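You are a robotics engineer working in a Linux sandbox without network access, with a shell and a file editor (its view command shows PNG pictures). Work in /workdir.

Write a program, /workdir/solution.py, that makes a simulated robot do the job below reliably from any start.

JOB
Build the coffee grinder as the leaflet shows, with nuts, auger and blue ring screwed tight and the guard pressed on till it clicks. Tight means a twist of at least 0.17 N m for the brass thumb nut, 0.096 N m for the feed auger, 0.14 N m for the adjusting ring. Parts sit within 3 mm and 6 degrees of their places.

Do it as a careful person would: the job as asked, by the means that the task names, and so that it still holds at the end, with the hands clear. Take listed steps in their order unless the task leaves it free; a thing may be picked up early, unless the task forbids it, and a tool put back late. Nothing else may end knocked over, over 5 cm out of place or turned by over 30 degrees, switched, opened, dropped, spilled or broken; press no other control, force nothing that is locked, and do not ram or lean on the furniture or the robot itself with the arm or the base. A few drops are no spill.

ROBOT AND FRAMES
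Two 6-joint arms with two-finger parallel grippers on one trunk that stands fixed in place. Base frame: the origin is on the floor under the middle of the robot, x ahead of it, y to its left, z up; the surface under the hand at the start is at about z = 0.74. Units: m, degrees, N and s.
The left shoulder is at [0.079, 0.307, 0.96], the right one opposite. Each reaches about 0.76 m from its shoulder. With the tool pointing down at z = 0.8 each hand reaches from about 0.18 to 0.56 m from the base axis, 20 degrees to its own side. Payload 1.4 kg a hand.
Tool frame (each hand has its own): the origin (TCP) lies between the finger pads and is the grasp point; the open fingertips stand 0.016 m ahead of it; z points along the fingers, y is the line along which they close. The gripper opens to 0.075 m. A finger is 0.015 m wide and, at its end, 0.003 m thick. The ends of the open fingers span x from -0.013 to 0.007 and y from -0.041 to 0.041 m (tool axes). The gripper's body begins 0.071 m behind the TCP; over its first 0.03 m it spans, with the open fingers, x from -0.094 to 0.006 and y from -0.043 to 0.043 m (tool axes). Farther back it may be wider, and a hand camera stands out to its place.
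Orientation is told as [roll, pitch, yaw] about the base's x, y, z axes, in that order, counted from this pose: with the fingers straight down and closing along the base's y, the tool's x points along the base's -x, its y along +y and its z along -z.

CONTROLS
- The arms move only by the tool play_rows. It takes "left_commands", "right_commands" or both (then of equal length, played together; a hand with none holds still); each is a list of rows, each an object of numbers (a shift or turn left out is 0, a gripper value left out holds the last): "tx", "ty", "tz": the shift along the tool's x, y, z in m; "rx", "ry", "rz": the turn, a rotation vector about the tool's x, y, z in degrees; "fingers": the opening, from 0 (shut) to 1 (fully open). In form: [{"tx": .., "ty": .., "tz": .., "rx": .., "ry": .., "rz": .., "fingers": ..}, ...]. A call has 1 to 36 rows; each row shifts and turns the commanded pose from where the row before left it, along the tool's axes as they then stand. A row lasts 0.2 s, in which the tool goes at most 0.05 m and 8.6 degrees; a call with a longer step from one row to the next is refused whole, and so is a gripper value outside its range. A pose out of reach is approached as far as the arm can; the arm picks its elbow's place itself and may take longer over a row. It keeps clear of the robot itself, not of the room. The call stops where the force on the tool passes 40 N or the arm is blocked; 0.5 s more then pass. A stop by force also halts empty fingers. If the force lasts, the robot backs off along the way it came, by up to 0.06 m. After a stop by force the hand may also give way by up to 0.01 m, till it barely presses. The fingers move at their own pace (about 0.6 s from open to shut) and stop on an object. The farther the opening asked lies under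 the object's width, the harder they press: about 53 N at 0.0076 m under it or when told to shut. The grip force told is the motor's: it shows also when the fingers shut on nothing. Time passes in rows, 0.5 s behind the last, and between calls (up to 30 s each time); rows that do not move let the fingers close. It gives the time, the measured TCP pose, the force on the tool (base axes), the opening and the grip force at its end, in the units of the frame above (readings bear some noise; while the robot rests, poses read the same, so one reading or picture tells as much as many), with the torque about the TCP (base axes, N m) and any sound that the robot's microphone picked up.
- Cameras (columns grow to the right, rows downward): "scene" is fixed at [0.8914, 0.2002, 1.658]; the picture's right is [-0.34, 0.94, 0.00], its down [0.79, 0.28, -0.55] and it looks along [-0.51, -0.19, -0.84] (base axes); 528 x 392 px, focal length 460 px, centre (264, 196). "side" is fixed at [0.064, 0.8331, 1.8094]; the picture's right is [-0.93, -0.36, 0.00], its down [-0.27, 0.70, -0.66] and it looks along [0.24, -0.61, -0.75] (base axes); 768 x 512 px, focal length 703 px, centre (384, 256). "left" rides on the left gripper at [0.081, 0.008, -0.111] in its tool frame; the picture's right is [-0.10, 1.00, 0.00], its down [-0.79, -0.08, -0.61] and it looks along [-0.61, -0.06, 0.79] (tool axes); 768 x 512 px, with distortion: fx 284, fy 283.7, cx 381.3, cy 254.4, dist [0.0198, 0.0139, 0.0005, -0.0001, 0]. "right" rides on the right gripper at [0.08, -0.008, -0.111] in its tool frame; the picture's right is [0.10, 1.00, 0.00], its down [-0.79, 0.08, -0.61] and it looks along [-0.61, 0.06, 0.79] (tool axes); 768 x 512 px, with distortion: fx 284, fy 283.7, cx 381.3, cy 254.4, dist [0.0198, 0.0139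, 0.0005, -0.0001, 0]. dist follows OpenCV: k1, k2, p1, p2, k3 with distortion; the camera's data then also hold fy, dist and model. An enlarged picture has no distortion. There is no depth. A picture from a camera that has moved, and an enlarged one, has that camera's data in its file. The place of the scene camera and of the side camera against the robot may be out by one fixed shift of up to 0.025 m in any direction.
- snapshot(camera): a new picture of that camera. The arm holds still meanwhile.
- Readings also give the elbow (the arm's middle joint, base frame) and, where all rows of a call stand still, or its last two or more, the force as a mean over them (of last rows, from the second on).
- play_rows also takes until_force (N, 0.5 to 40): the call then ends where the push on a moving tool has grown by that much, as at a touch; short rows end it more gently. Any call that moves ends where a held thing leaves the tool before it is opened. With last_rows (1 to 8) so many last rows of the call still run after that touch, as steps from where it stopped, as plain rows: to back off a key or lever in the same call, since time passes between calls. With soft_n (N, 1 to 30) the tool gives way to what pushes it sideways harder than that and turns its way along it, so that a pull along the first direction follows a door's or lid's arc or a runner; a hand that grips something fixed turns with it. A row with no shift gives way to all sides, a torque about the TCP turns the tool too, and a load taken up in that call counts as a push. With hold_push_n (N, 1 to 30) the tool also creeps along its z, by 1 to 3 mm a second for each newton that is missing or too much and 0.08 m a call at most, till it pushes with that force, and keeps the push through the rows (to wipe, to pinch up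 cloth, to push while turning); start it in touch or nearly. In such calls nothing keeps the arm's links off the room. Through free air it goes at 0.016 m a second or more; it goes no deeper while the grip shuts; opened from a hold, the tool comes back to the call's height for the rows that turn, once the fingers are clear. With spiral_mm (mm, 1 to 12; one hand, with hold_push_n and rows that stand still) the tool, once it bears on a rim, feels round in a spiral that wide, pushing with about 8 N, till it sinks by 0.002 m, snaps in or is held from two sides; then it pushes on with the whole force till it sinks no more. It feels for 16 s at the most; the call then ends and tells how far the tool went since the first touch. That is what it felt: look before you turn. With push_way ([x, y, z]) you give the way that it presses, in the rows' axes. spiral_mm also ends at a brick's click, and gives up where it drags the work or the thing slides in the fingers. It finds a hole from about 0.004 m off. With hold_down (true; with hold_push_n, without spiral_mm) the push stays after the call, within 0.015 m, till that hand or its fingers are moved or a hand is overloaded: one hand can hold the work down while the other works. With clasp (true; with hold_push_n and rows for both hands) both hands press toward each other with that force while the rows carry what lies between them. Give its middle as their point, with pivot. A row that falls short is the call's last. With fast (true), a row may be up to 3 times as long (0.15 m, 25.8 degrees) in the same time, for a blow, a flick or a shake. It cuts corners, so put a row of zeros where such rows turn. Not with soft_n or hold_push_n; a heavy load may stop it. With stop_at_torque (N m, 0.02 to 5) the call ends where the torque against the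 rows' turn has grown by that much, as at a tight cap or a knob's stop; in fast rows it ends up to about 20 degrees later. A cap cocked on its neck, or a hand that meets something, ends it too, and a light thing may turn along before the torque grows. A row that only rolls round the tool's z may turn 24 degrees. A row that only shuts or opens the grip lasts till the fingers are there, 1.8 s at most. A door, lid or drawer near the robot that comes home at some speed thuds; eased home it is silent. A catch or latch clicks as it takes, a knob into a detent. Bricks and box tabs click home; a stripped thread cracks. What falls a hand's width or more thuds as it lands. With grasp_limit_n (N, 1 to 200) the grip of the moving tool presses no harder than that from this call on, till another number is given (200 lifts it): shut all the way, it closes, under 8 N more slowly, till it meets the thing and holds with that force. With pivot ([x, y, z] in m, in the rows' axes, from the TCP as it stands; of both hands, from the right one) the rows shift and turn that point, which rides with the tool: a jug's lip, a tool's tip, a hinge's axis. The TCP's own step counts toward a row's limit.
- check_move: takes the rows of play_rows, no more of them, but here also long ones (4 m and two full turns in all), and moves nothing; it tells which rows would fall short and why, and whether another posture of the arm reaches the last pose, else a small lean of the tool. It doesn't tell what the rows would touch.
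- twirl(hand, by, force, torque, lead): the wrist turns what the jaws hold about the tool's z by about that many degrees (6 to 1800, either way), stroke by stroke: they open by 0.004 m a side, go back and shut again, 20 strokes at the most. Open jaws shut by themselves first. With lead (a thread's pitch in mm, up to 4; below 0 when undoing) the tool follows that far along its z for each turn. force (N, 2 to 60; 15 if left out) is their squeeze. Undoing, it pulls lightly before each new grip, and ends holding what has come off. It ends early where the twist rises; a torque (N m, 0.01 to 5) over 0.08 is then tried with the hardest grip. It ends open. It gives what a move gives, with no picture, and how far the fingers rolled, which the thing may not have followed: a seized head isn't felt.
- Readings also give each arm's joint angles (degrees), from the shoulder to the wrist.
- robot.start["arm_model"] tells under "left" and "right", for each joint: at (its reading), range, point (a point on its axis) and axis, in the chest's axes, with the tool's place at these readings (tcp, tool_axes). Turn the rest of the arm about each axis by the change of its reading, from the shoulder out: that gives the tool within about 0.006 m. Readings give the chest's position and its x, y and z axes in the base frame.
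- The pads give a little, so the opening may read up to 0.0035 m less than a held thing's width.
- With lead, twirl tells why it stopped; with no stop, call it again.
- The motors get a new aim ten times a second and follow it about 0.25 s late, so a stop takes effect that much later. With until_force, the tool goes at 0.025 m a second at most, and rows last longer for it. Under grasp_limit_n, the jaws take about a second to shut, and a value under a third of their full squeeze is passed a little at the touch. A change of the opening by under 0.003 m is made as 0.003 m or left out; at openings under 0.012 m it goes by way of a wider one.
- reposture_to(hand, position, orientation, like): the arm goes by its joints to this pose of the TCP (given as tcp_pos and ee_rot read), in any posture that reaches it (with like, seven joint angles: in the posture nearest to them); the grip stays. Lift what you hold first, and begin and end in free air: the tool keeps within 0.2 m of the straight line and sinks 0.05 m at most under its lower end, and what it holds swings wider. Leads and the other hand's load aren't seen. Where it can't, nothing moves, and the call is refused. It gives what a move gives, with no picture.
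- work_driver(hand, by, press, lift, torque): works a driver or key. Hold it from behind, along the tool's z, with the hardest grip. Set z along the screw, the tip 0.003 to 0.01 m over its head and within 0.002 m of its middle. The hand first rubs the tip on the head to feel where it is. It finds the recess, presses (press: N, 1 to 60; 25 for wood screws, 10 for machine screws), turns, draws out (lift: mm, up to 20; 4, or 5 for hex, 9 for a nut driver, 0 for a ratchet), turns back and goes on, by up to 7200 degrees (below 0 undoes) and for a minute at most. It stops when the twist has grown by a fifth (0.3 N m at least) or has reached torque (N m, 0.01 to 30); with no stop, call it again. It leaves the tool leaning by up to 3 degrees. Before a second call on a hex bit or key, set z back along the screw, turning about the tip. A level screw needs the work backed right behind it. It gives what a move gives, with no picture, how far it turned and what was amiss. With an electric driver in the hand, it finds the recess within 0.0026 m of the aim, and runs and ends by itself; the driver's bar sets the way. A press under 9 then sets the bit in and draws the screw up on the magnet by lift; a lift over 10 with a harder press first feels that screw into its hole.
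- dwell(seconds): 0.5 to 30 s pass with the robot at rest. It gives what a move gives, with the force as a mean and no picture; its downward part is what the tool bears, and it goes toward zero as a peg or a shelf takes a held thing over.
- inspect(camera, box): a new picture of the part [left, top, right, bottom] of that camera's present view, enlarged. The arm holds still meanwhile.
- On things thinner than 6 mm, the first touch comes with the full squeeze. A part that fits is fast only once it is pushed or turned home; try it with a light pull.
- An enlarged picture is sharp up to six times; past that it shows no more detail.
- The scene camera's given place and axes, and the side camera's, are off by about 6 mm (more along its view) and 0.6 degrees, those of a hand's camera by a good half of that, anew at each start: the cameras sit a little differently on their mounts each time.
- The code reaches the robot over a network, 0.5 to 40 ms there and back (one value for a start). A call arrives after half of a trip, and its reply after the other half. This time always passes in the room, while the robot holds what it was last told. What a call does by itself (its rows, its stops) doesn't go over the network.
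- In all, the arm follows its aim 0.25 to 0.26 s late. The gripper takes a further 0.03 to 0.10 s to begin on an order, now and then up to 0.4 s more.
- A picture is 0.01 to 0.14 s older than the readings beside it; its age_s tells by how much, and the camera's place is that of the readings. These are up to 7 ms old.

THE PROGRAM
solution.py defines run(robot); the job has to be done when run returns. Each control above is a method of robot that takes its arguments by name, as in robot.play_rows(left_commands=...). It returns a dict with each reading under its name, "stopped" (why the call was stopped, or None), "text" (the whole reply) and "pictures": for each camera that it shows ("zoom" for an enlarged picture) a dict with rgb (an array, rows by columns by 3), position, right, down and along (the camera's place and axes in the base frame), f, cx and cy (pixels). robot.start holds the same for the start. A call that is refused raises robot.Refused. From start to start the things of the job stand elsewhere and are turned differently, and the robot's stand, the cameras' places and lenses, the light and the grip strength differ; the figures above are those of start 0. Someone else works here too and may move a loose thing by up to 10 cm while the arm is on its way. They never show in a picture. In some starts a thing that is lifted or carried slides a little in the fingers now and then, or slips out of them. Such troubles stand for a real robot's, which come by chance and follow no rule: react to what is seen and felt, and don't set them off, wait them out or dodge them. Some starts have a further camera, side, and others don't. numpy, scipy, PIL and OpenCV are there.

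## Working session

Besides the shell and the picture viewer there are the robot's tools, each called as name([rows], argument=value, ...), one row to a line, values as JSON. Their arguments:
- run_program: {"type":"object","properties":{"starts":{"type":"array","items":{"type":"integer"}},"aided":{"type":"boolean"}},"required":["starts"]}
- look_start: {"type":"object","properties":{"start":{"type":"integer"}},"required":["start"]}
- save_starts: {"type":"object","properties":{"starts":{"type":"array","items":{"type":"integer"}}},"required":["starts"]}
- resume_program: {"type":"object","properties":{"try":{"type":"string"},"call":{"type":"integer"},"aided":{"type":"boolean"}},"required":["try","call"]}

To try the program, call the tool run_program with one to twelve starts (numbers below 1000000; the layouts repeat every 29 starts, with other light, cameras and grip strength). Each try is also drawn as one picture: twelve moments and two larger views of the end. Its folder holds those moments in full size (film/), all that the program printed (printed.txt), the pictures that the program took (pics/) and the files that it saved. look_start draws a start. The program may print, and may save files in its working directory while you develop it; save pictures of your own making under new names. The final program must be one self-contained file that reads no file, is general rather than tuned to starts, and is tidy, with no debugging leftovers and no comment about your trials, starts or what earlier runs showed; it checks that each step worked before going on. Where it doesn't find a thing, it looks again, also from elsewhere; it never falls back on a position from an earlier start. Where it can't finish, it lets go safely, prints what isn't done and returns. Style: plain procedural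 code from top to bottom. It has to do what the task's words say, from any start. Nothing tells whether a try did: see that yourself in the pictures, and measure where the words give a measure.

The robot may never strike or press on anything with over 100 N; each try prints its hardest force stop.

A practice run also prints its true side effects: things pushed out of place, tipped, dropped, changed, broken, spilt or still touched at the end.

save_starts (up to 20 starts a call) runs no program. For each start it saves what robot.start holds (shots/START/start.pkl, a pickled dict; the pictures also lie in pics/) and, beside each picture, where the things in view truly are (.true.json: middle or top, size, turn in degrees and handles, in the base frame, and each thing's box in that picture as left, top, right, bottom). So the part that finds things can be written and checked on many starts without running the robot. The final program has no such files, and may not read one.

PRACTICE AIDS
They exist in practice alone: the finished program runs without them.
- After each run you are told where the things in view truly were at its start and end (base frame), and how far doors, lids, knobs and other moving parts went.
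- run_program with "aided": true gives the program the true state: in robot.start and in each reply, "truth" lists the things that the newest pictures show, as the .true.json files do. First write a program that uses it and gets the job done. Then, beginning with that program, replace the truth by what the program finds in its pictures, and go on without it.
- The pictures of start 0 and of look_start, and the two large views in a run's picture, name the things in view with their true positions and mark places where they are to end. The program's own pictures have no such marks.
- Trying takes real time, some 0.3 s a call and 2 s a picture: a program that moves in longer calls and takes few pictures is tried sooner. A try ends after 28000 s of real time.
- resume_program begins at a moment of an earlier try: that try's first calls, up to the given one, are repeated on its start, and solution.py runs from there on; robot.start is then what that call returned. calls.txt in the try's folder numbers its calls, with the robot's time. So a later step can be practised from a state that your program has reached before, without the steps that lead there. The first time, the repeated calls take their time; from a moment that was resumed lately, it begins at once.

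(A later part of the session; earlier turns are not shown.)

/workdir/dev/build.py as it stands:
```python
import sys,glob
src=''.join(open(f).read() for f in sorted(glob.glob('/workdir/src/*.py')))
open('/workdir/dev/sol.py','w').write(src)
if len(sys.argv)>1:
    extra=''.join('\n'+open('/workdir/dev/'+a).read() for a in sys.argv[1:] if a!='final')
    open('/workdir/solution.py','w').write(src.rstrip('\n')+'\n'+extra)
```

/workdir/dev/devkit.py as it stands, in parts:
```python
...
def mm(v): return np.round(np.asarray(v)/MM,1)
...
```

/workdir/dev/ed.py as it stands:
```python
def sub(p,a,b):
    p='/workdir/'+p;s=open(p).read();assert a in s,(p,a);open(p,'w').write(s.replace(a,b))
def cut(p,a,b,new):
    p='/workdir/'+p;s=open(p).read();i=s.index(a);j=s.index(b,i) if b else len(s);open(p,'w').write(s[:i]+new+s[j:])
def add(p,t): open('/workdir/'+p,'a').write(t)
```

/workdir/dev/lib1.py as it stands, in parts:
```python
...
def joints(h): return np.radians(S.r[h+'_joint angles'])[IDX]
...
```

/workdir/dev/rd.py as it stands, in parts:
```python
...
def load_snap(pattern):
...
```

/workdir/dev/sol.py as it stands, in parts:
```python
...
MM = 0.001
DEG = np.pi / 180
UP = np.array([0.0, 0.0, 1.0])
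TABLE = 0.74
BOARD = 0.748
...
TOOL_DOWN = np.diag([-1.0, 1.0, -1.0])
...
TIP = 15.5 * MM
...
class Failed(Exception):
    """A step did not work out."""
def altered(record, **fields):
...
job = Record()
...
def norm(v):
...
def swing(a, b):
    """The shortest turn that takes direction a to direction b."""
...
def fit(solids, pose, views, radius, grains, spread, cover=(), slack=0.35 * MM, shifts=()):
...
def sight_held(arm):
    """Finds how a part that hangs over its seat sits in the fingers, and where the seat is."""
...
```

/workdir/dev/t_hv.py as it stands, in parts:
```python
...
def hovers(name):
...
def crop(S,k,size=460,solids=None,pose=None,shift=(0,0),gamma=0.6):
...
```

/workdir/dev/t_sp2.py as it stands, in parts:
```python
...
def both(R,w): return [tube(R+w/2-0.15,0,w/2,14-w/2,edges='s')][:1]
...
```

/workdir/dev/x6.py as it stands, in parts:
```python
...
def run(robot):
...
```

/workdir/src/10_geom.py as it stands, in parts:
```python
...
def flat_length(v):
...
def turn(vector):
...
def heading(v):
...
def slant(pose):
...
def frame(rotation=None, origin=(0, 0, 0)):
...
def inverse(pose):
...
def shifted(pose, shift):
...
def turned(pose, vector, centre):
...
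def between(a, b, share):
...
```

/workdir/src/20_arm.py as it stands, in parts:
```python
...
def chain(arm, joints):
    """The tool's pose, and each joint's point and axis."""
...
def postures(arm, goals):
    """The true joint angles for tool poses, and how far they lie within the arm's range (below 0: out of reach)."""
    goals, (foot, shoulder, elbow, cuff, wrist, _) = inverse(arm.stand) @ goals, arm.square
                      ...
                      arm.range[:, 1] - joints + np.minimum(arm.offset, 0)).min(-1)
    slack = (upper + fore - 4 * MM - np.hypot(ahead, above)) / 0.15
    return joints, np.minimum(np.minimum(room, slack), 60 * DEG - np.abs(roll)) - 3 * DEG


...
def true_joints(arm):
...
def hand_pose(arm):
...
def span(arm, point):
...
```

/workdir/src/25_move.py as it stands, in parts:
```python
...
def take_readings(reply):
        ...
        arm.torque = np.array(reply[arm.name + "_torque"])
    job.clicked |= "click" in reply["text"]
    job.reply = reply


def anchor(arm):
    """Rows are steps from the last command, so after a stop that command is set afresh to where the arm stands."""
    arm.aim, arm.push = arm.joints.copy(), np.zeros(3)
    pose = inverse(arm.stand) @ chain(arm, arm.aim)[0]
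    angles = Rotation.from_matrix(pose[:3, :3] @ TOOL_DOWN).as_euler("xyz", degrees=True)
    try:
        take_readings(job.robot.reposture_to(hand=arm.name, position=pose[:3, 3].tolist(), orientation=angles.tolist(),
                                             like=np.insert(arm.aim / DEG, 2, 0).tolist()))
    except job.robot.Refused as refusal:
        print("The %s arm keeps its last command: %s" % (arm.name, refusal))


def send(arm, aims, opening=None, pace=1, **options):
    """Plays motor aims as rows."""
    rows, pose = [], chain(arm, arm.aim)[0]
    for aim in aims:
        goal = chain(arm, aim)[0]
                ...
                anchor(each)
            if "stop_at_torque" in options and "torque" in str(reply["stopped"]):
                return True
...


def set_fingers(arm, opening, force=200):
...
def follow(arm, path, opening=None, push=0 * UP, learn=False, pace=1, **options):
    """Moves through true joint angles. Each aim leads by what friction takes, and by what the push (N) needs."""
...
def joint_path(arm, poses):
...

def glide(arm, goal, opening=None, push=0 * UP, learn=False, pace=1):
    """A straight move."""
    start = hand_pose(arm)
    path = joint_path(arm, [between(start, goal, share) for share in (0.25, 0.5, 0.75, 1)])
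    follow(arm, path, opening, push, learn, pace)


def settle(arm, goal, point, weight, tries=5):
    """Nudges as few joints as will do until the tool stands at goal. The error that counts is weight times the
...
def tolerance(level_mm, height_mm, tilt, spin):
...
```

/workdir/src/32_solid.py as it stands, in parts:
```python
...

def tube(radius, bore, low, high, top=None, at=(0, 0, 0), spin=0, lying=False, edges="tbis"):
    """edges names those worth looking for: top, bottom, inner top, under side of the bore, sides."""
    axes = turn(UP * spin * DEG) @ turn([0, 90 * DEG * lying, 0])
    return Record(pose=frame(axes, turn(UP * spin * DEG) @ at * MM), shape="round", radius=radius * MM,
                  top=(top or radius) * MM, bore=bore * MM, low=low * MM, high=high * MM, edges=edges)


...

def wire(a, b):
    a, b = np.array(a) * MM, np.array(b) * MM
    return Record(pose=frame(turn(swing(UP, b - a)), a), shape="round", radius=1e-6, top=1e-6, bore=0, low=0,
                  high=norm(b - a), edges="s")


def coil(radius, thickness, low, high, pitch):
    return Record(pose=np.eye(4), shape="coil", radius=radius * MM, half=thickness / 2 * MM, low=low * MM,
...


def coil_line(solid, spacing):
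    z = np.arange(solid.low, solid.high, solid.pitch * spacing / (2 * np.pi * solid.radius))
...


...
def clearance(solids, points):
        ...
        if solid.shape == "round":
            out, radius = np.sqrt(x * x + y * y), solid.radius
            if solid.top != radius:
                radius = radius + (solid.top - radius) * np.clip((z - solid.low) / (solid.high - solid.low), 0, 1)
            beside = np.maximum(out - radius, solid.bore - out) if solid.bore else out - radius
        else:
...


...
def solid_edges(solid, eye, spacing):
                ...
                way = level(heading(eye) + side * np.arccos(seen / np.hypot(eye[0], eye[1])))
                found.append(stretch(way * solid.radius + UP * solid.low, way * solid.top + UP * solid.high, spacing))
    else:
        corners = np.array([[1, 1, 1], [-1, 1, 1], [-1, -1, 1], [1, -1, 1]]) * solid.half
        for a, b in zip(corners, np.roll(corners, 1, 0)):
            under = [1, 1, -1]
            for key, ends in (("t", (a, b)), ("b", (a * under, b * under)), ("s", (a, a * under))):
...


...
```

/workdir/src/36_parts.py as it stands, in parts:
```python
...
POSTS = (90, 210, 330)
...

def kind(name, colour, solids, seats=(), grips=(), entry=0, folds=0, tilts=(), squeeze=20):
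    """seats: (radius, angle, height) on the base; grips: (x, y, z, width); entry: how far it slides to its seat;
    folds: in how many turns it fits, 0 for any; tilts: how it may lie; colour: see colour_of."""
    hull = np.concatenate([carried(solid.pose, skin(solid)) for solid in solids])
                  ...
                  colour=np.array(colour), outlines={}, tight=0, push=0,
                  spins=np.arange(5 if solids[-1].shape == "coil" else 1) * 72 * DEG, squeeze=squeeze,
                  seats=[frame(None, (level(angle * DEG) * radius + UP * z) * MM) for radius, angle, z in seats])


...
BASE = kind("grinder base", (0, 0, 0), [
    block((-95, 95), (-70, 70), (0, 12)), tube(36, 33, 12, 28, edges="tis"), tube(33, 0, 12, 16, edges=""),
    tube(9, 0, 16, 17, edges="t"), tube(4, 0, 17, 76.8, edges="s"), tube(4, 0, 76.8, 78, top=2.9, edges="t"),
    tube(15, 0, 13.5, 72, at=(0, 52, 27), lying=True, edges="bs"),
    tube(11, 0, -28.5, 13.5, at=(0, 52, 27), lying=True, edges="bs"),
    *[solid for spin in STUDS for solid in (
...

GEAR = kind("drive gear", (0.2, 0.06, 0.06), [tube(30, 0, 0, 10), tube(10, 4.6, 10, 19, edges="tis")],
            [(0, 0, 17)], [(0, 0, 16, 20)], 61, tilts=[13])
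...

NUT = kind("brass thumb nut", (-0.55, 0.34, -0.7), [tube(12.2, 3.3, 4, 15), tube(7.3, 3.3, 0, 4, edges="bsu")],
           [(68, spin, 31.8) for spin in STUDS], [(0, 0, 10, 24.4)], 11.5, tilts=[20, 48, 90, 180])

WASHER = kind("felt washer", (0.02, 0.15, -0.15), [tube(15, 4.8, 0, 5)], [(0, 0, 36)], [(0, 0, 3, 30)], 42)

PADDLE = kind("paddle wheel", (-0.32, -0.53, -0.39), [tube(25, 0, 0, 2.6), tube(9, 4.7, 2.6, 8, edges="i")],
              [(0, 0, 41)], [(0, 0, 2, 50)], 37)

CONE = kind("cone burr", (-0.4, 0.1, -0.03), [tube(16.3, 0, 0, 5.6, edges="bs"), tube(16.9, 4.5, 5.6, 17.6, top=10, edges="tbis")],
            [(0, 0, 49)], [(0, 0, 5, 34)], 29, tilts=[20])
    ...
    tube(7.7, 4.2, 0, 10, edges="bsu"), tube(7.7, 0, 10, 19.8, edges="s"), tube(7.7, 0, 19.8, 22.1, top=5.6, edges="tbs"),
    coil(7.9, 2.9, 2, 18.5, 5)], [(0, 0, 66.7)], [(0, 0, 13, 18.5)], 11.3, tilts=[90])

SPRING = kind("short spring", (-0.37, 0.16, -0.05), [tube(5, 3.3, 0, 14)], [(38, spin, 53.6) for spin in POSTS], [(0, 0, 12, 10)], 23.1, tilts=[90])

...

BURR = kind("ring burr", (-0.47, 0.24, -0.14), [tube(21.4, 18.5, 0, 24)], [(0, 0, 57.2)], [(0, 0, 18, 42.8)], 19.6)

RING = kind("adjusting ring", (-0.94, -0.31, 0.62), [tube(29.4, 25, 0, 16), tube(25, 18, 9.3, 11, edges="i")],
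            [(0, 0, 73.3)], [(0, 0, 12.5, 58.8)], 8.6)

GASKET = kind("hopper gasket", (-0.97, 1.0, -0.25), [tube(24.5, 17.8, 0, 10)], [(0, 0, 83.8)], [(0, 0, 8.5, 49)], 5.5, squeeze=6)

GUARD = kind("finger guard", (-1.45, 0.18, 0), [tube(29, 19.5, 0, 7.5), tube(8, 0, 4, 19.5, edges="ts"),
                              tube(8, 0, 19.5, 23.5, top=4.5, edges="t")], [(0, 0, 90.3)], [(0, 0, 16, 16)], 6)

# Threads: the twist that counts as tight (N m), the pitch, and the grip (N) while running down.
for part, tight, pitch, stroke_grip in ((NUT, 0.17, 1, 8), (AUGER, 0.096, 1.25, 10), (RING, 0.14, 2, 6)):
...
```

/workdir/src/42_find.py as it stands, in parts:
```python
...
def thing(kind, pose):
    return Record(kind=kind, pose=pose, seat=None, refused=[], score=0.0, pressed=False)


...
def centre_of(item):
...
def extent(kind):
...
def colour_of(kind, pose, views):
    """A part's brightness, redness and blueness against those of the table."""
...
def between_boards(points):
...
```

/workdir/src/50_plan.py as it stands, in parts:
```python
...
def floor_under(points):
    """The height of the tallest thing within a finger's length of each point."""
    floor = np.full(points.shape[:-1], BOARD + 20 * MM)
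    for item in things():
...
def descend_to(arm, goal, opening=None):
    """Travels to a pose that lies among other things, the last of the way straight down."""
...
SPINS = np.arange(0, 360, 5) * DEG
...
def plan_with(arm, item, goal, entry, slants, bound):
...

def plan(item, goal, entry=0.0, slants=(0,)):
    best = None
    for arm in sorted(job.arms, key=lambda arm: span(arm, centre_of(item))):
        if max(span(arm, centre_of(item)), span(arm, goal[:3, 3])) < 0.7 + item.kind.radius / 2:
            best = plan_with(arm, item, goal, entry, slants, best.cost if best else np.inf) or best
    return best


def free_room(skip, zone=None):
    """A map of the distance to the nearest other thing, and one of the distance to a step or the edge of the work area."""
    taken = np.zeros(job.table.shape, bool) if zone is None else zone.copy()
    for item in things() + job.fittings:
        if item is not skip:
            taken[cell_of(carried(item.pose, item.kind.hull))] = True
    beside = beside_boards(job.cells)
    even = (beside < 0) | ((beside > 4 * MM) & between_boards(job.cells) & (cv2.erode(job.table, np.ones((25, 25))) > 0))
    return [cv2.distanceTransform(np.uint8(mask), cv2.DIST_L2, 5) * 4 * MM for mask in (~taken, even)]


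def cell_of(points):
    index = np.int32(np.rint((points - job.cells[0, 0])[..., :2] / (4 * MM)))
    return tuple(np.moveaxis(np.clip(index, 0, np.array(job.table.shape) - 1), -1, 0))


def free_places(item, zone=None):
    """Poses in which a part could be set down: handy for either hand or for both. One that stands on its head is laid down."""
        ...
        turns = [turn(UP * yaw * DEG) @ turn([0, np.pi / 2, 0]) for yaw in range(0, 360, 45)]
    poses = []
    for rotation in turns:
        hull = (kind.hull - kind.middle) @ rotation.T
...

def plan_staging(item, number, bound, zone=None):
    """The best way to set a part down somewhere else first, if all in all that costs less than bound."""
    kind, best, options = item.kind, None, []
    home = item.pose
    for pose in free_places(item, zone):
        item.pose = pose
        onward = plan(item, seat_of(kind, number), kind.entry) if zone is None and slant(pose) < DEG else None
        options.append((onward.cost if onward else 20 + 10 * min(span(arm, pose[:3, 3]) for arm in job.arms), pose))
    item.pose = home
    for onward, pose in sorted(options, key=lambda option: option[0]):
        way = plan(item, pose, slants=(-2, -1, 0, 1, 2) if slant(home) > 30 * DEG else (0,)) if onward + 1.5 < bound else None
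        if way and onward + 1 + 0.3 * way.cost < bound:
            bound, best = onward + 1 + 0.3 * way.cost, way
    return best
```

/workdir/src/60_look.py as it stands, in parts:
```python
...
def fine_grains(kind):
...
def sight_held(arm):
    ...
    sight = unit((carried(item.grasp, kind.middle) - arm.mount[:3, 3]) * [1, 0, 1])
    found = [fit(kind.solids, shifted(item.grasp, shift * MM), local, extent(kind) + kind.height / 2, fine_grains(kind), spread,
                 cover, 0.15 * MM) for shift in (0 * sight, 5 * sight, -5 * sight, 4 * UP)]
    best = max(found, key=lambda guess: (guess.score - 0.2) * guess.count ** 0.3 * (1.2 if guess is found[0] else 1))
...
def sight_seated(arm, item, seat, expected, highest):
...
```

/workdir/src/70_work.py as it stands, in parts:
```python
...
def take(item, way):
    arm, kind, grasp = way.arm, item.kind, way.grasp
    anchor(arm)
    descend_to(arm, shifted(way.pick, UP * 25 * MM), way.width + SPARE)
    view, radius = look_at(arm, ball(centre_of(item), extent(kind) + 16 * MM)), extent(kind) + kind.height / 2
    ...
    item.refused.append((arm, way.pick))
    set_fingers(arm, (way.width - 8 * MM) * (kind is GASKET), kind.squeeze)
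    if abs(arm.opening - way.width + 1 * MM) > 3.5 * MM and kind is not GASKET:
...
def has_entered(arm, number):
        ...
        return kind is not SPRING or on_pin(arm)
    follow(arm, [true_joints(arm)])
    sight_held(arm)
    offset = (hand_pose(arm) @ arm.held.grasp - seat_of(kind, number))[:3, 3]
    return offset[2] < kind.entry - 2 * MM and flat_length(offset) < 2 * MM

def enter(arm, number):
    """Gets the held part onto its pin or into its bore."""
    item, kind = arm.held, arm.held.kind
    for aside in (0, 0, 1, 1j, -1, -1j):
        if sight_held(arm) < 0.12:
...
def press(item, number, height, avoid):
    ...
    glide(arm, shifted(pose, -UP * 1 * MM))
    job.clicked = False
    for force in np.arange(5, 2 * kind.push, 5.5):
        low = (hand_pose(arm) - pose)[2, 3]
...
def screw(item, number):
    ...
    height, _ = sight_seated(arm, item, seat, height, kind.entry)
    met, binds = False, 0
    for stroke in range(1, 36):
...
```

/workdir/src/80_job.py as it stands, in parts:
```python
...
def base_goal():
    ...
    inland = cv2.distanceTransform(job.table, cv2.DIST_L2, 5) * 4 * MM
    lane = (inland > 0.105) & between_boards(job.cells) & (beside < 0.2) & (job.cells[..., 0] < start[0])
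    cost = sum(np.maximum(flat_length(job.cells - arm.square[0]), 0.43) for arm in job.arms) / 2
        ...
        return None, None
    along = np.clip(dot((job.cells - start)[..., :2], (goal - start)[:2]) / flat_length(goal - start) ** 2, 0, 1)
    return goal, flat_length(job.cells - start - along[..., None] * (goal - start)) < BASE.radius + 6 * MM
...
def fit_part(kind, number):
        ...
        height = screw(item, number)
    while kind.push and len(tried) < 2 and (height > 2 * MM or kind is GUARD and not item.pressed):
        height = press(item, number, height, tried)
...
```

```bash
cd /workdir/dev; cat > e1.py <<'E'
from ed import *
# ---- moving
sub('src/25_move.py','''    job.clicked |= "click" in reply["text"]''','''    job.clicked |= any(sound in str(reply.get("heard")) for sound in ("snap", "click"))''')
cut('src/25_move.py','def anchor','def send','''def anchor(arm):
    """Rows are steps from the last command, so after a stop that command is set afresh to where the arm stands."""
    for _ in range(2):
        arm.aim, arm.push = arm.joints.copy(), np.zeros(3)
        pose = inverse(arm.stand) @ chain(arm, arm.aim)[0]
        angles = Rotation.from_matrix(pose[:3, :3] @ TOOL_DOWN).as_euler("xyz", degrees=True)
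        try:
            take_readings(job.robot.reposture_to(hand=arm.name, position=pose[:3, 3].tolist(), orientation=angles.tolist(),
                                                 like=np.insert(arm.aim / DEG, 2, 0).tolist()))
        except job.robot.Refused:
            return
        if not job.reply["stopped"]:
            return


''')
sub('src/25_move.py','''def send(arm, aims, opening=None, pace=1, **options):
    """Plays motor aims as rows."""''','''def send(arm, aims, opening=None, pace=1, may_stop=False, **options):
    """Plays motor aims as rows. Tells whether they were stopped, which is a mishap unless may_stop is set."""''')
sub('src/25_move.py','''            if "stop_at_torque" in options and "torque" in str(reply["stopped"]):''','''            if may_stop:''')
sub('src/25_move.py','''def glide(arm, goal, opening=None, push=0 * UP, learn=False, pace=1):''','''def glide(arm, goal, **options):''')
sub('src/25_move.py','''    path = joint_path(arm, [between(start, goal, share) for share in (0.25, 0.5, 0.75, 1)])
    follow(arm, path, opening, push, learn, pace)''','''    return follow(arm, joint_path(arm, [between(start, goal, share) for share in (0.25, 0.5, 0.75, 1)]), **options)''')
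# ---- the robot's own body
sub('src/20_arm.py','''    slack = (upper + fore - 4 * MM - np.hypot(ahead, above)) / 0.15
    return joints, np.minimum(np.minimum(room, slack), 60 * DEG - np.abs(roll)) - 3 * DEG''','''    tcp = goals[..., :3, 3]
    camera = tcp + 81 * MM * x - 111 * MM * z
    slack = np.min([upper + fore - 4 * MM - np.hypot(ahead, above), flat_length(camera - foot) - 0.09,
                    np.maximum(camera[..., 0] - 0.185, camera[..., 2] - 0.87), np.maximum(tcp[..., 0] - 0.22, tcp[..., 2] - 0.87)], 0)
    return joints, np.min([room, slack / 0.15, 60 * DEG - np.abs(roll)], 0) - 3 * DEG''')
sub('src/20_arm.py','''how far they lie within the arm's range (below 0: out of reach)."""''','''how far they keep within range and off the trunk (below 0: they don't)."""''')
sub('src/50_plan.py','''    floor = np.full(points.shape[:-1], BOARD + 20 * MM)''','''    floor = np.maximum(BOARD + 20 * MM, 0.84 - 6 * np.maximum(points[..., 0] - 0.15, 0))''')
sub('src/50_plan.py','''"""The height of the tallest thing within a finger's length of each point."""''','''"""The height of the tallest thing within a finger's length of each point, the robot's own stand included."""''')
# ---- staging
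cut('src/50_plan.py','def plan(item','def free_room','''def plan(item, goal, entry=0.0, slants=(0,)):
    best = None
    for arm in sorted(job.arms, key=lambda arm: span(arm, centre_of(item))):
        if max(span(arm, centre_of(item)), span(arm, goal[:3, 3])) < 0.7 + item.kind.radius / 2:
            best = plan_with(arm, item, goal, entry, slants, best.cost if best else np.inf) or best
    return best


def cheapest(ways):
    return min(filter(None, ways), key=lambda way: way.cost, default=None)


def plan_move(item, goal):
    """The best way to set a part down at goal. One that is tipped on the way may be let go aslant, a spring on either end."""
    home, ways = item.pose, []
    tipped = abs(slant(home) - slant(goal)) > 30 * DEG
    for flip in (0, np.pi) if tipped and item.kind is SPRING else (0,):
        item.pose = home @ turned(np.eye(4), [flip, 0, 0], item.kind.middle)
        ways.append(plan(item, goal, slants=range(-4, 5) if tipped else (0,)))
    item.pose = home
    return cheapest(ways)


''')
cut('src/50_plan.py','def free_places','    poses = []\n    for rotation in turns','''def free_places(item, turns, nearest, zone):
    """Poses, turned as given, in which a part could be set down: handy for either hand or for both."""
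    kind, cells = item.kind, job.cells[::2, ::2].reshape(-1, 3)
    gap, even = free_room(item, zone)
    cells = cells[(gap[cell_of(cells)] > 14 * MM) & (even[cell_of(cells)] > 10 * MM) & (cells[:, 0] > nearest - 0.04)]
    spans = [np.maximum(flat_length(cells - arm.square[0]), nearest) for arm in job.arms]
''')
cut('src/50_plan.py','def plan_staging',None,'''def plan_staging(item, number, bound, zone=None):
    """The best way to set a part down somewhere else first, if all in all that costs less than bound.
    One that can't be stood up from where it lies is laid down more handily."""
    kind, home, best = item.kind, item.pose, None
    fallen, yaws = slant(home) > 30 * DEG, [turn(UP * yaw * DEG) for yaw in range(0, 360, 45)]
    standing = free_places(item, yaws[:{0: 1, 1: 8, 3: 3}[kind.folds]], 0.45 if fallen else 0.34, zone)
    lying = free_places(item, [yaw @ turn([0, np.pi / 2, 0]) for yaw in yaws], 0.34, zone) if fallen else []
    for places in (standing, lying):
        options = []
        for pose in places:
            item.pose = pose
            if places is lying:
                onward = cheapest(plan_move(item, goal) for goal in standing)
            else:
                onward = plan(item, seat_of(kind, number), kind.entry) if zone is None else None
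            options.append((onward.cost if onward else 30 + 10 * min(span(arm, pose[:3, 3]) for arm in job.arms), pose))
        item.pose = home
        for onward, pose in sorted(options, key=lambda option: option[0]):
            way = plan_move(item, pose) if onward + 1.5 < bound else None
            if way and onward + 1 + 0.3 * way.cost < bound:
                bound, best = onward + 1 + 0.3 * way.cost, way
        if np.isfinite(bound):
            break
    return best
''')
sub('src/70_work.py','''    arm, kind, grasp = way.arm, item.kind, way.grasp
    anchor(arm)''','''    arm, kind, grasp = way.arm, item.kind, way.grasp
    item.pose = way.pick @ grasp
    anchor(arm)''')
# ---- entering, pressing, screwing
sub('src/70_work.py','''    return offset[2] < kind.entry - 2 * MM and flat_length(offset) < 2 * MM''','''    depth = kind.entry - offset[2]
    return depth > 2 * MM and flat_length(offset) < (3.6 * MM if depth > 4 * MM else 2 * MM)''')
sub('src/70_work.py','''    item, kind = arm.held, arm.held.kind
    descend_to(arm, shifted(way.place''','''    item, kind, job.clicked = arm.held, arm.held.kind, False
    descend_to(arm, shifted(way.place''')
cut('src/70_work.py','''    job.clicked = False
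    for force''','''    follow(arm, [true_joints(arm)])
    withdraw(arm)
    return confirm(arm, item, number, max(height, 0) + 2''','''    for force in np.arange(5, 2 * kind.push, 4.5):
        low = (hand_pose(arm) - pose)[2, 3]
        stopped = glide(arm, shifted(pose, UP * (low - 1 * MM)), push=-UP * force, may_stop=True)
        if stopped or job.clicked or arm.force[2] > kind.push:
            break
''')
cut('src/70_work.py','''    met, binds = False, 0''',None,'''    advance, met = kind.pitch * len(run.poses) / len(SPINS), False
    for stroke, spent in enumerate(np.arange(-height, height + 6 * MM + 3 * advance, advance), 1):
        seat, near = seat_of(kind, number), 2.2 * MM + 0.25 * max(spent, 0)
        poses = [shifted(pose, seat[:3, 3] - run.low + UP * max(height, 0)) for pose in run.poses]
        path = joint_path(arm, poses)
        if stroke == 1:
            glide(arm, poses[0], learn=True)
        settle(arm, poses[0], UP * TIP, tolerance(2.2 - 0.7 * met, 1.6, 5, 10), 2)
        if met and height < near and tighten(arm, item, seat[:3, 3], wide):
            withdraw(arm)
            return confirm(arm, item, number, 3 * MM)
        set_fingers(arm, 0, kind.stroke_grip)
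        stop = {"stop_at_torque": 0.07} if height < near + advance and not met else {}
        met = follow(arm, path, push=-UP * 2, pace=2, may_stop=True, **stop) or height < -1 * MM
        set_fingers(arm, wide)
        rewind(arm, path)
        height -= advance
        if met or stroke % max(4, 80 // len(poses)) == 0:
            height, _ = sight_seated(arm, item, seat, max(height, 0), max(height, 0) + 3 * MM)
    raise Failed("the %s doesn't screw down" % kind.name)
''')
sub('src/80_job.py','kind is GUARD and not item.pressed','kind is GUARD and not job.clicked')
sub('src/42_find.py',', score=0.0, pressed=False)',', score=0.0)')
# ---- the base's goal
cut('src/80_job.py','''    lane = (inland''','''    along = np.clip''','''    lane = (inland > 0.105) & between_boards(job.cells) & (beside > 0.105) & (beside < 0.2) & (job.cells[..., 0] < start[0])
    reach = sum(np.maximum(flat_length(job.cells - arm.square[0]), 0.43) for arm in job.arms) / 2
    cost = reach + 3 * np.maximum(BASE.radius + 20 * MM - beside, 0) + 0.15 * flat_length(job.cells - start)
    best = np.unravel_index(np.where(lane, cost, np.inf).argmin(), cost.shape)
    goal = np.array([*job.cells[best][:2], TABLE])
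    if not lane[best] or np.mean([max(span(arm, start), 0.45) for arm in job.arms]) < reach[best] + 0.035:
        return None, None
''')
# ---- models
sub('src/32_solid.py','''def coil_line''','''def hoop(radius, thickness, height):
    return coil(radius, thickness, height, height + 0.01, 0.01)


def bevelled(radius, bore, low, high, bevel, edges="tbs"):
    """A tube whose top edge is chamfered."""
    return [tube(radius, bore, low, high - bevel, edges=edges), tube(radius, bore, high - bevel, high, top=radius - bevel, edges="ti")]


def coil_line''')
cut('src/32_solid.py','def wire','def coil(','')
sub('src/32_solid.py','''lying=False, edges="tbis"):
    """edges names those worth looking for: top, bottom, inner top, under side of the bore, sides."""''','''lying=False, edges="tbis", oval=0):
    """edges names those worth looking for: top, bottom, inner top, under side of the bore, sides. oval stretches it along x."""''')
sub('src/32_solid.py','''low=low * MM, high=high * MM, edges=edges)''','''low=low * MM, high=high * MM, edges=edges, oval=oval * MM)''')
sub('src/32_solid.py','''            out, radius = np.sqrt(x * x + y * y), solid.radius
''','''            out, radius = np.sqrt(x * x + y * y), solid.radius
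            if solid.oval:
                out = out - solid.oval * np.cos(2 * np.arctan2(y, x))
''')
sub('src/32_solid.py','''way * solid.top + UP * solid.high, spacing))
''','''way * solid.top + UP * solid.high, spacing))
        for edge in found if solid.oval else []:
            angles = np.arctan2(edge[:, 0, 1], edge[:, 0, 0])
            edge[:, 0, :2] += np.column_stack([np.cos(angles), np.sin(angles)]) * solid.oval * np.cos(2 * angles)[:, None]
''')
sub('src/36_parts.py','''                  spins=np.arange(5 if solids[-1].shape == "coil" else 1) * 72 * DEG, squeeze=squeeze,''','''                  spins=np.arange(spins) * 2 * np.pi / spins, squeeze=squeeze,''')
sub('src/36_parts.py','''tilts=(), squeeze=20):''','''tilts=(), spins=1, squeeze=20):''')
sub('src/36_parts.py','''tilts: how it may lie; colour: see colour_of."""''','''tilts: how it may lie; spins: in how many turns a fit is begun;
    squeeze: the grip (N); colour: see colour_of."""''')
sub('src/36_parts.py','''[tube(30, 0, 0, 10), tube(10, 4.6, 10, 19, edges="tis")]''','''[tube(30.1, 0, 0.2, 8.7), *bevelled(10, 4.4, 8.7, 19, 1.3, "ts")]''')
sub('src/36_parts.py','''[tube(12.2, 3.3, 4, 15), tube(7.3, 3.3, 0, 4, edges="bsu")]''','''[*bevelled(12.25, 3.3, 4.7, 15, 0.8), tube(6.9, 3.3, 0, 4.7, edges="bsu")]''')
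sub('src/36_parts.py','''[tube(15, 4.8, 0, 5)]''','''[tube(14.9, 4.5, 0.3, 4.7)]''')
sub('src/36_parts.py','''[tube(25, 0, 0, 2.6), tube(9, 4.7, 2.6, 8, edges="i")]''','''[tube(24.8, 0, 0.3, 2.2), tube(9, 4.4, 2.2, 7.8, edges="i")]''')
sub('src/36_parts.py','''[tube(16.3, 0, 0, 5.6, edges="bs"), tube(16.9, 4.5, 5.6, 17.6, top=10, edges="tbis")]''','''[tube(16.5, 0, 0.3, 7, edges="bs"), tube(16.7, 4.4, 7, 17.7, top=10.1, edges="tbis")]''')
sub('src/36_parts.py','''[(0, 0, 66.7)], [(0, 0, 13, 18.5)], 11.3, tilts=[90])''','''[(0, 0, 67.3)], [(0, 0, 13, 18.5)], 10.7, tilts=[90], spins=5)''')
sub('src/36_parts.py','''[tube(5, 3.3, 0, 14)], [(38, spin, 53.6) for spin in POSTS], [(0, 0, 12, 10)], 23.1, tilts=[90])''','''[tube(4.1, 3.9, 0, 14, edges=""), *[hoop(4, 2, z) for z in (1, 4, 7, 10, 13)]],
              [(38, spin, 53.6) for spin in POSTS], [(0, 0, 12, 10)], 23.1, tilts=[90])''')
sub('src/36_parts.py','''[tube(21.4, 18.5, 0, 24)], [(0, 0, 57.2)], [(0, 0, 18, 42.8)], 19.6)''','''[tube(20.5, 17.3, 0, 0.9, edges=""), *bevelled(21.4, 17.3, 0.9, 24, 1)],
            [(0, 0, 57.5)], [(0, 0, 18, 42.8)], 19.3)''')
sub('src/36_parts.py','''[tube(29.4, 25, 0, 16), tube(25, 18, 9.3, 11, edges="i")]''','''[tube(29.4, 24.9, 0.3, 15.6), tube(24.9, 18, 9, 10.7, edges="i")]''')
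sub('src/36_parts.py','''[tube(24.5, 17.8, 0, 10)], [(0, 0, 83.8)]''','''[tube(24.55, 17.85, 1, 9), tube(23.4, 19, 0, 10, edges="")],
              [(0, 0, 83.8)]''')
cut('src/36_parts.py','GUARD = kind','# Threads','''GUARD = kind("finger guard", (-1.45, 0.18, 0), [tube(29.3, 19.1, 0, 7.8), *bevelled(7.8, 0, 4, 23.7, 3, "ts")],
             [(0, 0, 90.3)], [(0, 0, 16, 16)], 6)

''')
sub('src/70_work.py','(way.width - 8 * MM) * (kind is GASKET)','(way.width - 6 * MM) * (kind is GASKET)')
sub('src/60_look.py','''    found = [fit(kind.solids, shifted(item.grasp, shift * MM), local, extent(kind) + kind.height / 2, fine_grains(kind), spread,
                 cover, 0.15 * MM) for shift''','''    solids = kind.solids
    if kind is GASKET:
        across = frame(turn(UP * (heading(item.grasp[1]) + np.pi / 2)))
        solids = [altered(solid, pose=across, oval=(arm.width - arm.opening) / 2) for solid in solids]
    found = [fit(solids, shifted(item.grasp, shift * MM), local, extent(kind) + kind.height / 2, fine_grains(kind), spread,
                 cover, 0.15 * MM) for shift''')
E
python3 e1.py; cd ..; grep -n "wire(" src/*; grep -n "glide(" src/* | grep -v "learn=True)\|push=" | head -20; grep -n "def heading" -A3 src/10_geom.py; grep -n "def flat_length" -A3 src/10_geom.py; python3 dev/build.py devkit.py x6.py; grep -h -A1 "take hopper" runs/025_*/log.txt | head -3; grep -h "shut\|gasket" runs/025_start58/log.txt | tail -8 | cut -c1-200
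```

```text
src/40_calib.py:8:    return [wire(*pair * [1, side, 1]) for pair in ends for side in (-1, 1)]
src/25_move.py:103:def glide(arm, goal, **options):
src/70_work.py:31:    glide(arm, pick)
src/70_work.py:58:    glide(arm, shifted(goal, -UP * 2 * MM))
src/70_work.py:143:        glide(arm, shifted(hand_pose(arm), UP * (kind.entry + HOVER + 3 * MM - height_over(arm, seat))))
src/70_work.py:181:    glide(arm, shifted(lined_up(arm, seat), UP * depth))
src/70_work.py:217:    glide(arm, shifted(pose, -UP * 1 * MM))
src/70_work.py:261:        glide(arm, start)
42:def heading(v):
43-    return float(np.arctan2(v[1], v[0]))
44-
45-
8:def flat_length(v):
9-    return np.sqrt(dot(v[..., :2], v[..., :2]))
10-
11-
980 t1572 r3752 take hopper gasket r c2.3 [l9 r0 y-2]->[l9 r0 y0] stop 2 w49 g[ 1.  0. 21.] to [366  21 845]
986 t1579 r3760   settle 1 moves from [-3.1 -0.  -2.4] to 0.9 [-0.5 -0.1  3. ] [ 0.02 -0.27  0.52]
--
911 t1502 r3451   shut F [ 1.2 -0.6  0.4] T [ 0.02 -0.01 -0.02] open 58.4 grip 35
942 t1529 r3576   shut F [ 1.3 -0.7  0.1] T [ 0.04  0.06 -0.03] open 59.2 grip 4
951 t1543 r3638   shut F [ 0.  -0.3 -0.1] T [-0.08  0.   -0.03] open 58.3 grip 36
980 t1572 r3752 study hopper gasket 0.56 moved [ 1.8  0.  -0.2] at [ 441.5 -269.   752.4] tilt 0
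980 t1572 r3752 take hopper gasket r c2.3 [l9 r0 y-2]->[l9 r0 y0] stop 2 w49 g[ 1.  0. 21.] to [366  21 845]
1011 t1612 r3818  seated hopper gasket h -0.4 sc 0.64 [0.58 0.57] [ 0.8 -0.5  0.2] tilt 0.6 spin 120.1 | TRUE [ 0. -1.] z 85-95 tilt 0 yaw 44
1011 t1612 r3820 CHECKPOINT hopper gasket cpu 292
1022 t1631 r3839   shut F [ 1.5 -0.3  1.9] T [-0.03  0.07 -0.02] open 14.9 grip 16
```

```bash
cd /workdir/dev; python3 - <<'E'
from ed import *
sub('src/32_solid.py','def coil(radius','''def wire(a, b):
    a, b = np.array(a), np.array(b)
    return altered(tube(0.001, 0, 0, norm(b - a), edges="s"), pose=frame(turn(swing(UP, b - a)), a * MM))


def coil(radius''')
sub('src/32_solid.py','oval=0):\n    """edges','):\n    """edges')
sub('src/32_solid.py','edges="tbis", ):','edges="tbis"):')
sub('src/32_solid.py',' oval stretches it along x."""','"""')
sub('src/32_solid.py','oval=oval * MM)','oval=0)')
E
cd ..; python3 dev/build.py devkit.py x6.py; cd dev; cat > t_hd.py <<'E'
# refit held snaps with present models; compare with the pose at the time and (for entered parts) the seat
exec(open('t_hv.py').read().split("if __name__")[0])
def refit_held(h):
    S=load_snap(h);arm=[a for a in S.arms if a.held][0];item=arm.held
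    global two_views
    two_views=lambda *a:S.views
    g0=item.grasp.copy();sc=sight_held(arm);H=S.views[0].hand
    return S,sc,(H@item.grasp),(H@g0)
if __name__=='__main__':
  for name in sys.argv[1:]:
    out=[]
    for h in hovers(name):
        S,sc,P,P0=refit_held(h);out.append([sc,*mm((P-P0)[:3,3]),slant(P)/DEG,slant(P0)/DEG])
    print(name);print(np.array(out).T)
E
python3 t_hd.py gasket 'ring burr' nut spring guard cone
```

```text
gasket
[[ 0.3459  0.3075  0.3509  0.3461]
 [-2.2     3.5    -0.8     1.6   ]
 [-2.5     2.9    -0.4    -1.5   ]
 [ 2.7    -2.3    -1.1    -3.8   ]
 [ 4.9536  3.9373  3.2412  4.3525]
 [ 3.4957  7.5791  1.3798  2.8516]]
ring burr
[[ 0.8088  0.7937  0.7671  0.759   0.7654]
 [ 0.      0.1    -0.1    -0.     -0.    ]
 [ 0.      0.1     0.      0.1     0.1   ]
 [-1.2    -1.1    -0.9    -0.9    -1.1   ]
 [ 0.3619  0.801   1.8397  1.4211  2.0576]
 [ 0.3054  0.78    1.6854  1.276   1.7993]]
nut
[[ 0.6433  0.6281  0.6502  0.6848  0.66    0.6509  0.6757  0.6192  0.624   0.6168  0.6841  0.5836  0.6066  0.6417  0.6802  0.5488]
 [ 0.8     0.6     0.2     0.6     1.3     0.3     0.4     0.4     0.5     0.4     0.9     0.5     0.4     0.9     0.2     0.9   ]
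 [ 0.6     0.7     0.5     0.6    -0.6     0.     -0.3     0.1     0.5     0.2    -0.5    -0.6    -0.6    -0.6     0.5     0.7   ]
 [-0.2    -0.1    -0.1    -0.1    -0.6     0.6     0.1     0.3    -0.      0.     -0.2     0.1    -0.     -0.2     0.1    -0.3   ]
 [ 0.3253  1.2694  1.3514  0.1239  0.8969  0.945   0.8551  0.7249  0.4051  1.0038  0.3832  2.3935  0.7884  0.8832  0.2047  0.1292]
 [ 4.266   2.9695  3.845   4.5081  5.2619  2.9982  4.2429  4.43    3.4367  1.3858  3.8207  2.0732  4.79    4.3863  0.6312  4.3801]]
spring
[[ 0.4598  0.4754  0.7162  0.4869  0.6805  0.5198  0.4967  0.5603  0.5199  0.5165  0.4683  0.498   0.5346  0.5057  0.5176  0.4571]
 [ 0.3     0.9    -3.5     0.5    -1.6     0.3     1.9     0.      0.      0.4     0.3    -0.3     0.1     3.5     0.5     1.1   ]
 [ 0.2     0.8    -3.      0.9     1.5     0.2    -1.1     0.2     0.1     0.6    -0.1     0.1    -0.     -1.3     0.      1.1   ]
 [-0.7     0.3     5.8     0.2     4.1    -1.2    -0.5    -0.5    -0.5     0.5    -0.5    -0.     -0.8    -5.1    -0.5    -0.6   ]
 [ 2.7913  1.1832  2.1344  1.7538  0.7324  1.5788  2.1117  4.747   1.178   2.4479  7.0871  2.9318  2.187   2.8533  3.2767  0.7955]
 [ 1.9533  0.4582  2.9128  1.1102  2.5006  1.5236  1.0156  1.8024  1.0732  0.4868  3.1955  0.4525  0.9686  3.4261  0.3006  0.9227]]
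guard
[[ 0.7296  0.7455  0.6205  0.7203]
 [ 0.2    -0.1     0.3    -0.2   ]
 [ 0.3     0.5    -0.1     0.3   ]
 [-0.9    -0.2    -0.8    -0.1   ]
 [ 0.1549  0.7178  0.4708  0.7418]
 [ 0.932   1.4433  1.0414  0.9703]]
cone
[[ 0.4999  0.4829  0.472   0.4305  0.5307  0.5459]
 [-0.3    -0.3     0.3     0.2    -0.2     7.1   ]
 [ 0.      0.3     0.1    -0.2     0.2    -3.6   ]
 [-0.3    -0.3    -0.2    -0.4    -0.1    -1.5   ]
 [ 2.058   0.8741  1.2765  1.107   0.614   0.3181]
 [ 0.5481  0.6771  1.2922  1.4548  1.4163  1.4805]]
```

```bash
cd /workdir/dev; cat > t_hd2.py <<'E'
exec(open('t_hd.py').read().split("if __name__=='__main__':\n  for")[0])
rows=[];ims=[]
for h in hovers('gasket')[:2]:
    S,sc,P,P0=refit_held(h);arm=[a for a in S.arms if a.held][0];it=arm.held;print(arm.width,arm.opening)
    sol=[altered(s,pose=frame(turn(UP*(heading(it.grasp[1])+np.pi/2))),oval=(arm.width-arm.opening)/2) for s in GASKET.solids]
    ims+=[crop(S,k,360,solids=sol,pose=P) for k in (0,1)]
rows.append(np.hstack(ims));ims=[]
H=hovers('spring')
for k in (2,4,13,10):
    S,sc,P,P0=refit_held(H[k]);print(H[k],sc);im=crop(S,0,360,pose=shifted(P,0*UP));ims.append(im)
rows.append(np.hstack(ims))
cv2.imwrite('/workdir/pics/v.png',np.vstack(rows)[...,::-1])
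E
python3 t_hd2.py
```

```text
0.049 0.0399
0.049 0.0394
025_start58/ov/770_held 0.7161507970323996
025_start61/ov/728_held 0.6804947530602182
025_start74/ov/882_held 0.5057290017478815
025_start65/ov/825_held 0.4683122219378315
```

View /workdir/pics/v.png

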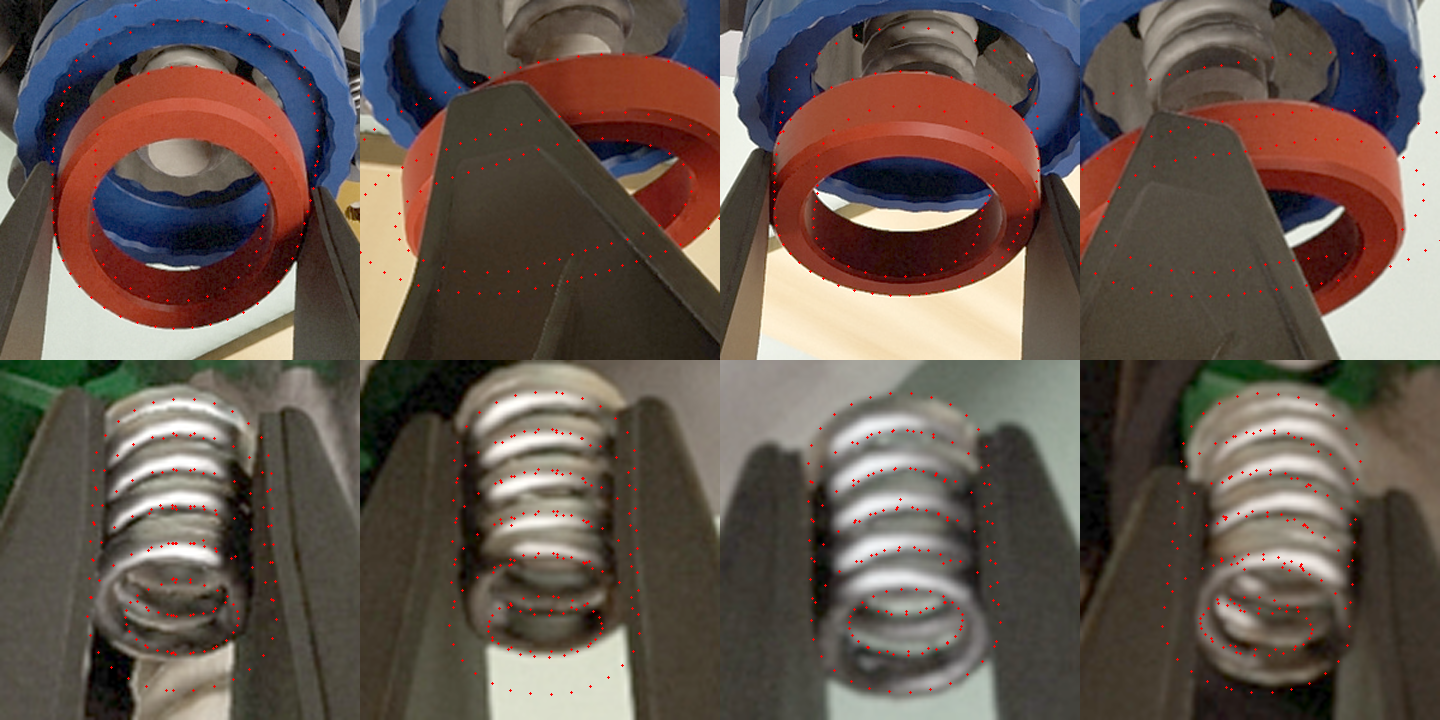

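```bash
cd /workdir/dev; python3 - <<'E'
from ed import *
sub('src/32_solid.py','''            out, radius = np.sqrt(x * x + y * y), solid.radius
            if solid.oval:
                out = out - solid.oval * np.cos(2 * np.arctan2(y, x))
''','''            out, radius = np.sqrt((x / solid.squash[0]) ** 2 + (y / solid.squash[1]) ** 2), solid.radius
''')
cut('src/32_solid.py','        for edge in found if solid.oval','    else:\n        corners = np.array([[1, 1, 1]','''        found = [edge * [*solid.squash, 1] for edge in found]
''')
sub('src/32_solid.py','oval=0)','squash=(1, 1))')
sub('src/60_look.py','oval=(arm.width - arm.opening) / 2)','squash=SQ(arm.opening / arm.width))')
E
cd ..; python3 dev/build.py devkit.py x6.py; cd dev; cat > t_hd3.py <<'E'
exec(open('t_hd.py').read().split("if __name__=='__main__':\n  for")[0])
def with_prior(h):
    S=load_snap(h);arm=[a for a in S.arms if a.held][0];item=arm.held
    run,c=h.split('/')[0],int(h.split('/')[-1][:-5])
    l=[l for l in open(f'/workdir/runs/{run}/log.txt') if l.startswith('%d '%c) and ' held ' in l][0]
    v=[np.array(x.split(),float) for x in re.findall(r'\[([^\]]*)\]',l)]
    item.grasp=frame(turn(-v[2]*DEG)@item.grasp[:3,:3],item.grasp[:3,3]-v[1]*MM);g0=item.grasp.copy()
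    global two_views
    two_views=lambda *a:S.views
    sc=sight_held(arm);return [sc,*mm(item.grasp[:3,3]-g0[:3,3]),slant(S.views[0].hand@item.grasp)/DEG]
if __name__=='__main__':
  for a,b in [(0,0),(0.25,0),(0.5,0),(0.25,0.02),(0.5,0.02),(0.75,0.02)]:
    SQ=lambda s:(s**-a,s+b)
    o=np.array([with_prior(h) for h in hovers('gasket')]);print(a,b,o.ravel())
  def ends2(R=4.05,w=1.8,h=14): return [tube(R+w/2-0.15,R-w/2,w/2+.3,h-w/2-.3,edges='s')]+[hoop(R,w,z) for z in (w/2,h-w/2)]
  for name,sol in [('tube',[tube(5,3.3,0,14)]),('tube2',[tube(4.85,3.2,0.6,13.4)]),('ends',ends2(4,2)),('ends1.8',ends2(4,1.8))]:
    SPRING.solids=sol;o=np.array([with_prior(h) for h in hovers('spring')]);print(name,'mean',o.mean(0),'std',o.std(0));print(o.T[[0,1,3]])
E
python3 t_hd3.py
```

```text
0 0 [ 0.7512 -1.1     0.3     0.3     0.2699  0.6931 -1.1     0.6     0.4     1.701   0.6925 -1.6     0.2     0.6     0.6645  0.6842 -1.2     0.2     0.4     0.2245]
0.25 0 [ 0.5421  0.1     0.1    -1.3     3.6853  0.5694 -0.1     0.3    -1.1     2.733   0.5891 -0.5     0.1    -1.      3.0201  0.549   0.3     0.2    -1.4     3.9733]
0.5 0 [ 0.4849  1.2    -0.2    -0.2     1.6442  0.4339  0.6     0.1    -2.2     4.6867  0.5161 -3.1     0.2     2.8     3.5131  0.4226  1.5     0.3    -0.2     0.7985]
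0.25 0.02 [ 0.4827  0.     -0.1    -0.2     0.4472  0.5389 -0.1     0.3    -1.      2.8754  0.5466 -0.6     0.8    -1.1     2.4981  0.4719  0.3    -0.1    -1.4     3.9315]
0.5 0.02 [ 0.471   1.4     0.1    -0.2     0.2926  0.4248  0.8     0.3    -2.3     5.1528  0.4606  0.9    -0.1     0.5     1.7847  0.4251  1.5     0.3    -0.2     0.4742]
0.75 0.02 [ 0.3973  2.7     0.1    -1.9     3.8143  0.4115  2.6    -0.1    -1.      2.3278  0.4566  2.2    -0.4    -1.4     2.8778  0.3904  3.1     0.4    -2.4     4.6464]
tube mean [ 0.5372 -0.25    0.1    -0.5312  1.4487] std [0.0529 1.1937 0.1732 1.5349 0.9582]
[[ 0.5193  0.5414  0.5114  0.5268  0.545   0.4951  0.4558  0.5967  0.5405  0.4407  0.5539  0.6321  0.5681  0.473   0.6177  0.5769]
 [-0.9     2.1     0.6     0.9    -0.5    -0.6    -0.7    -0.3     0.4    -0.4     1.1    -3.     -2.3    -0.      0.2    -0.6   ]
 [ 0.4    -3.     -1.1    -0.7    -1.3    -0.3    -1.     -1.5    -0.2    -1.6    -0.9     2.7     3.1    -0.3    -2.4    -0.4   ]]
tube2 mean [ 0.5862 -0.3    -0.0063  0.5437  1.7492] std [0.0623 1.3299 0.1919 1.7539 1.1496]
[[ 0.6752  0.6148  0.5688  0.5071  0.6068  0.689   0.5644  0.6259  0.5861  0.4171  0.5498  0.6122  0.6253  0.5963  0.5939  0.547 ]
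 [-0.5     2.4     0.9     0.3     0.1    -0.5    -1.8    -0.3     0.8    -0.3     1.2    -2.9    -2.4    -1.7    -0.     -0.1   ]
 [ 1.1    -2.6    -0.3     0.3    -0.8     1.4     2.     -0.7     0.3    -0.8    -0.1     3.3     3.9     3.1    -1.5     0.1   ]]
ends mean [ 0.5646 -0.1875  0.1     0.0937  1.8533] std [0.0695 1.3313 0.1323 2.0568 1.3608]
[[ 0.6527  0.5738  0.5932  0.4728  0.5731  0.6469  0.48    0.6484  0.5311  0.479   0.5052  0.6229  0.6159  0.6586  0.4658  0.5146]
 [-0.5     2.4     0.8     1.7    -0.3    -0.6    -0.5    -0.4     0.4     0.4     1.1    -2.9    -2.2    -1.9    -0.3    -0.2   ]
 [ 1.     -2.7    -0.6    -4.4    -0.2     1.3    -0.6    -0.9     0.5    -1.1    -0.4     3.3     3.8     3.1    -0.6    -0.    ]]
ends1.8 mean [ 0.5845 -0.0688  0.1313 -0.2187  2.1692] std [0.063  1.4251 0.153  2.4272 1.6822]
[[ 0.6468  0.5641  0.5716  0.4642  0.5936  0.6678  0.4788  0.6389  0.5258  0.6388  0.5352  0.6564  0.6273  0.6513  0.54    0.5512]
 [-0.6     2.6     0.9     1.7    -0.3    -0.7     0.2    -0.4     0.3     1.8     1.     -2.9    -2.2    -1.7    -0.7    -0.1   ]
 [ 1.     -2.7    -0.5    -4.2    -0.2     1.4    -4.3    -0.8     0.4    -3.3    -0.2     3.4     3.9     3.1    -0.5     0.    ]]
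```

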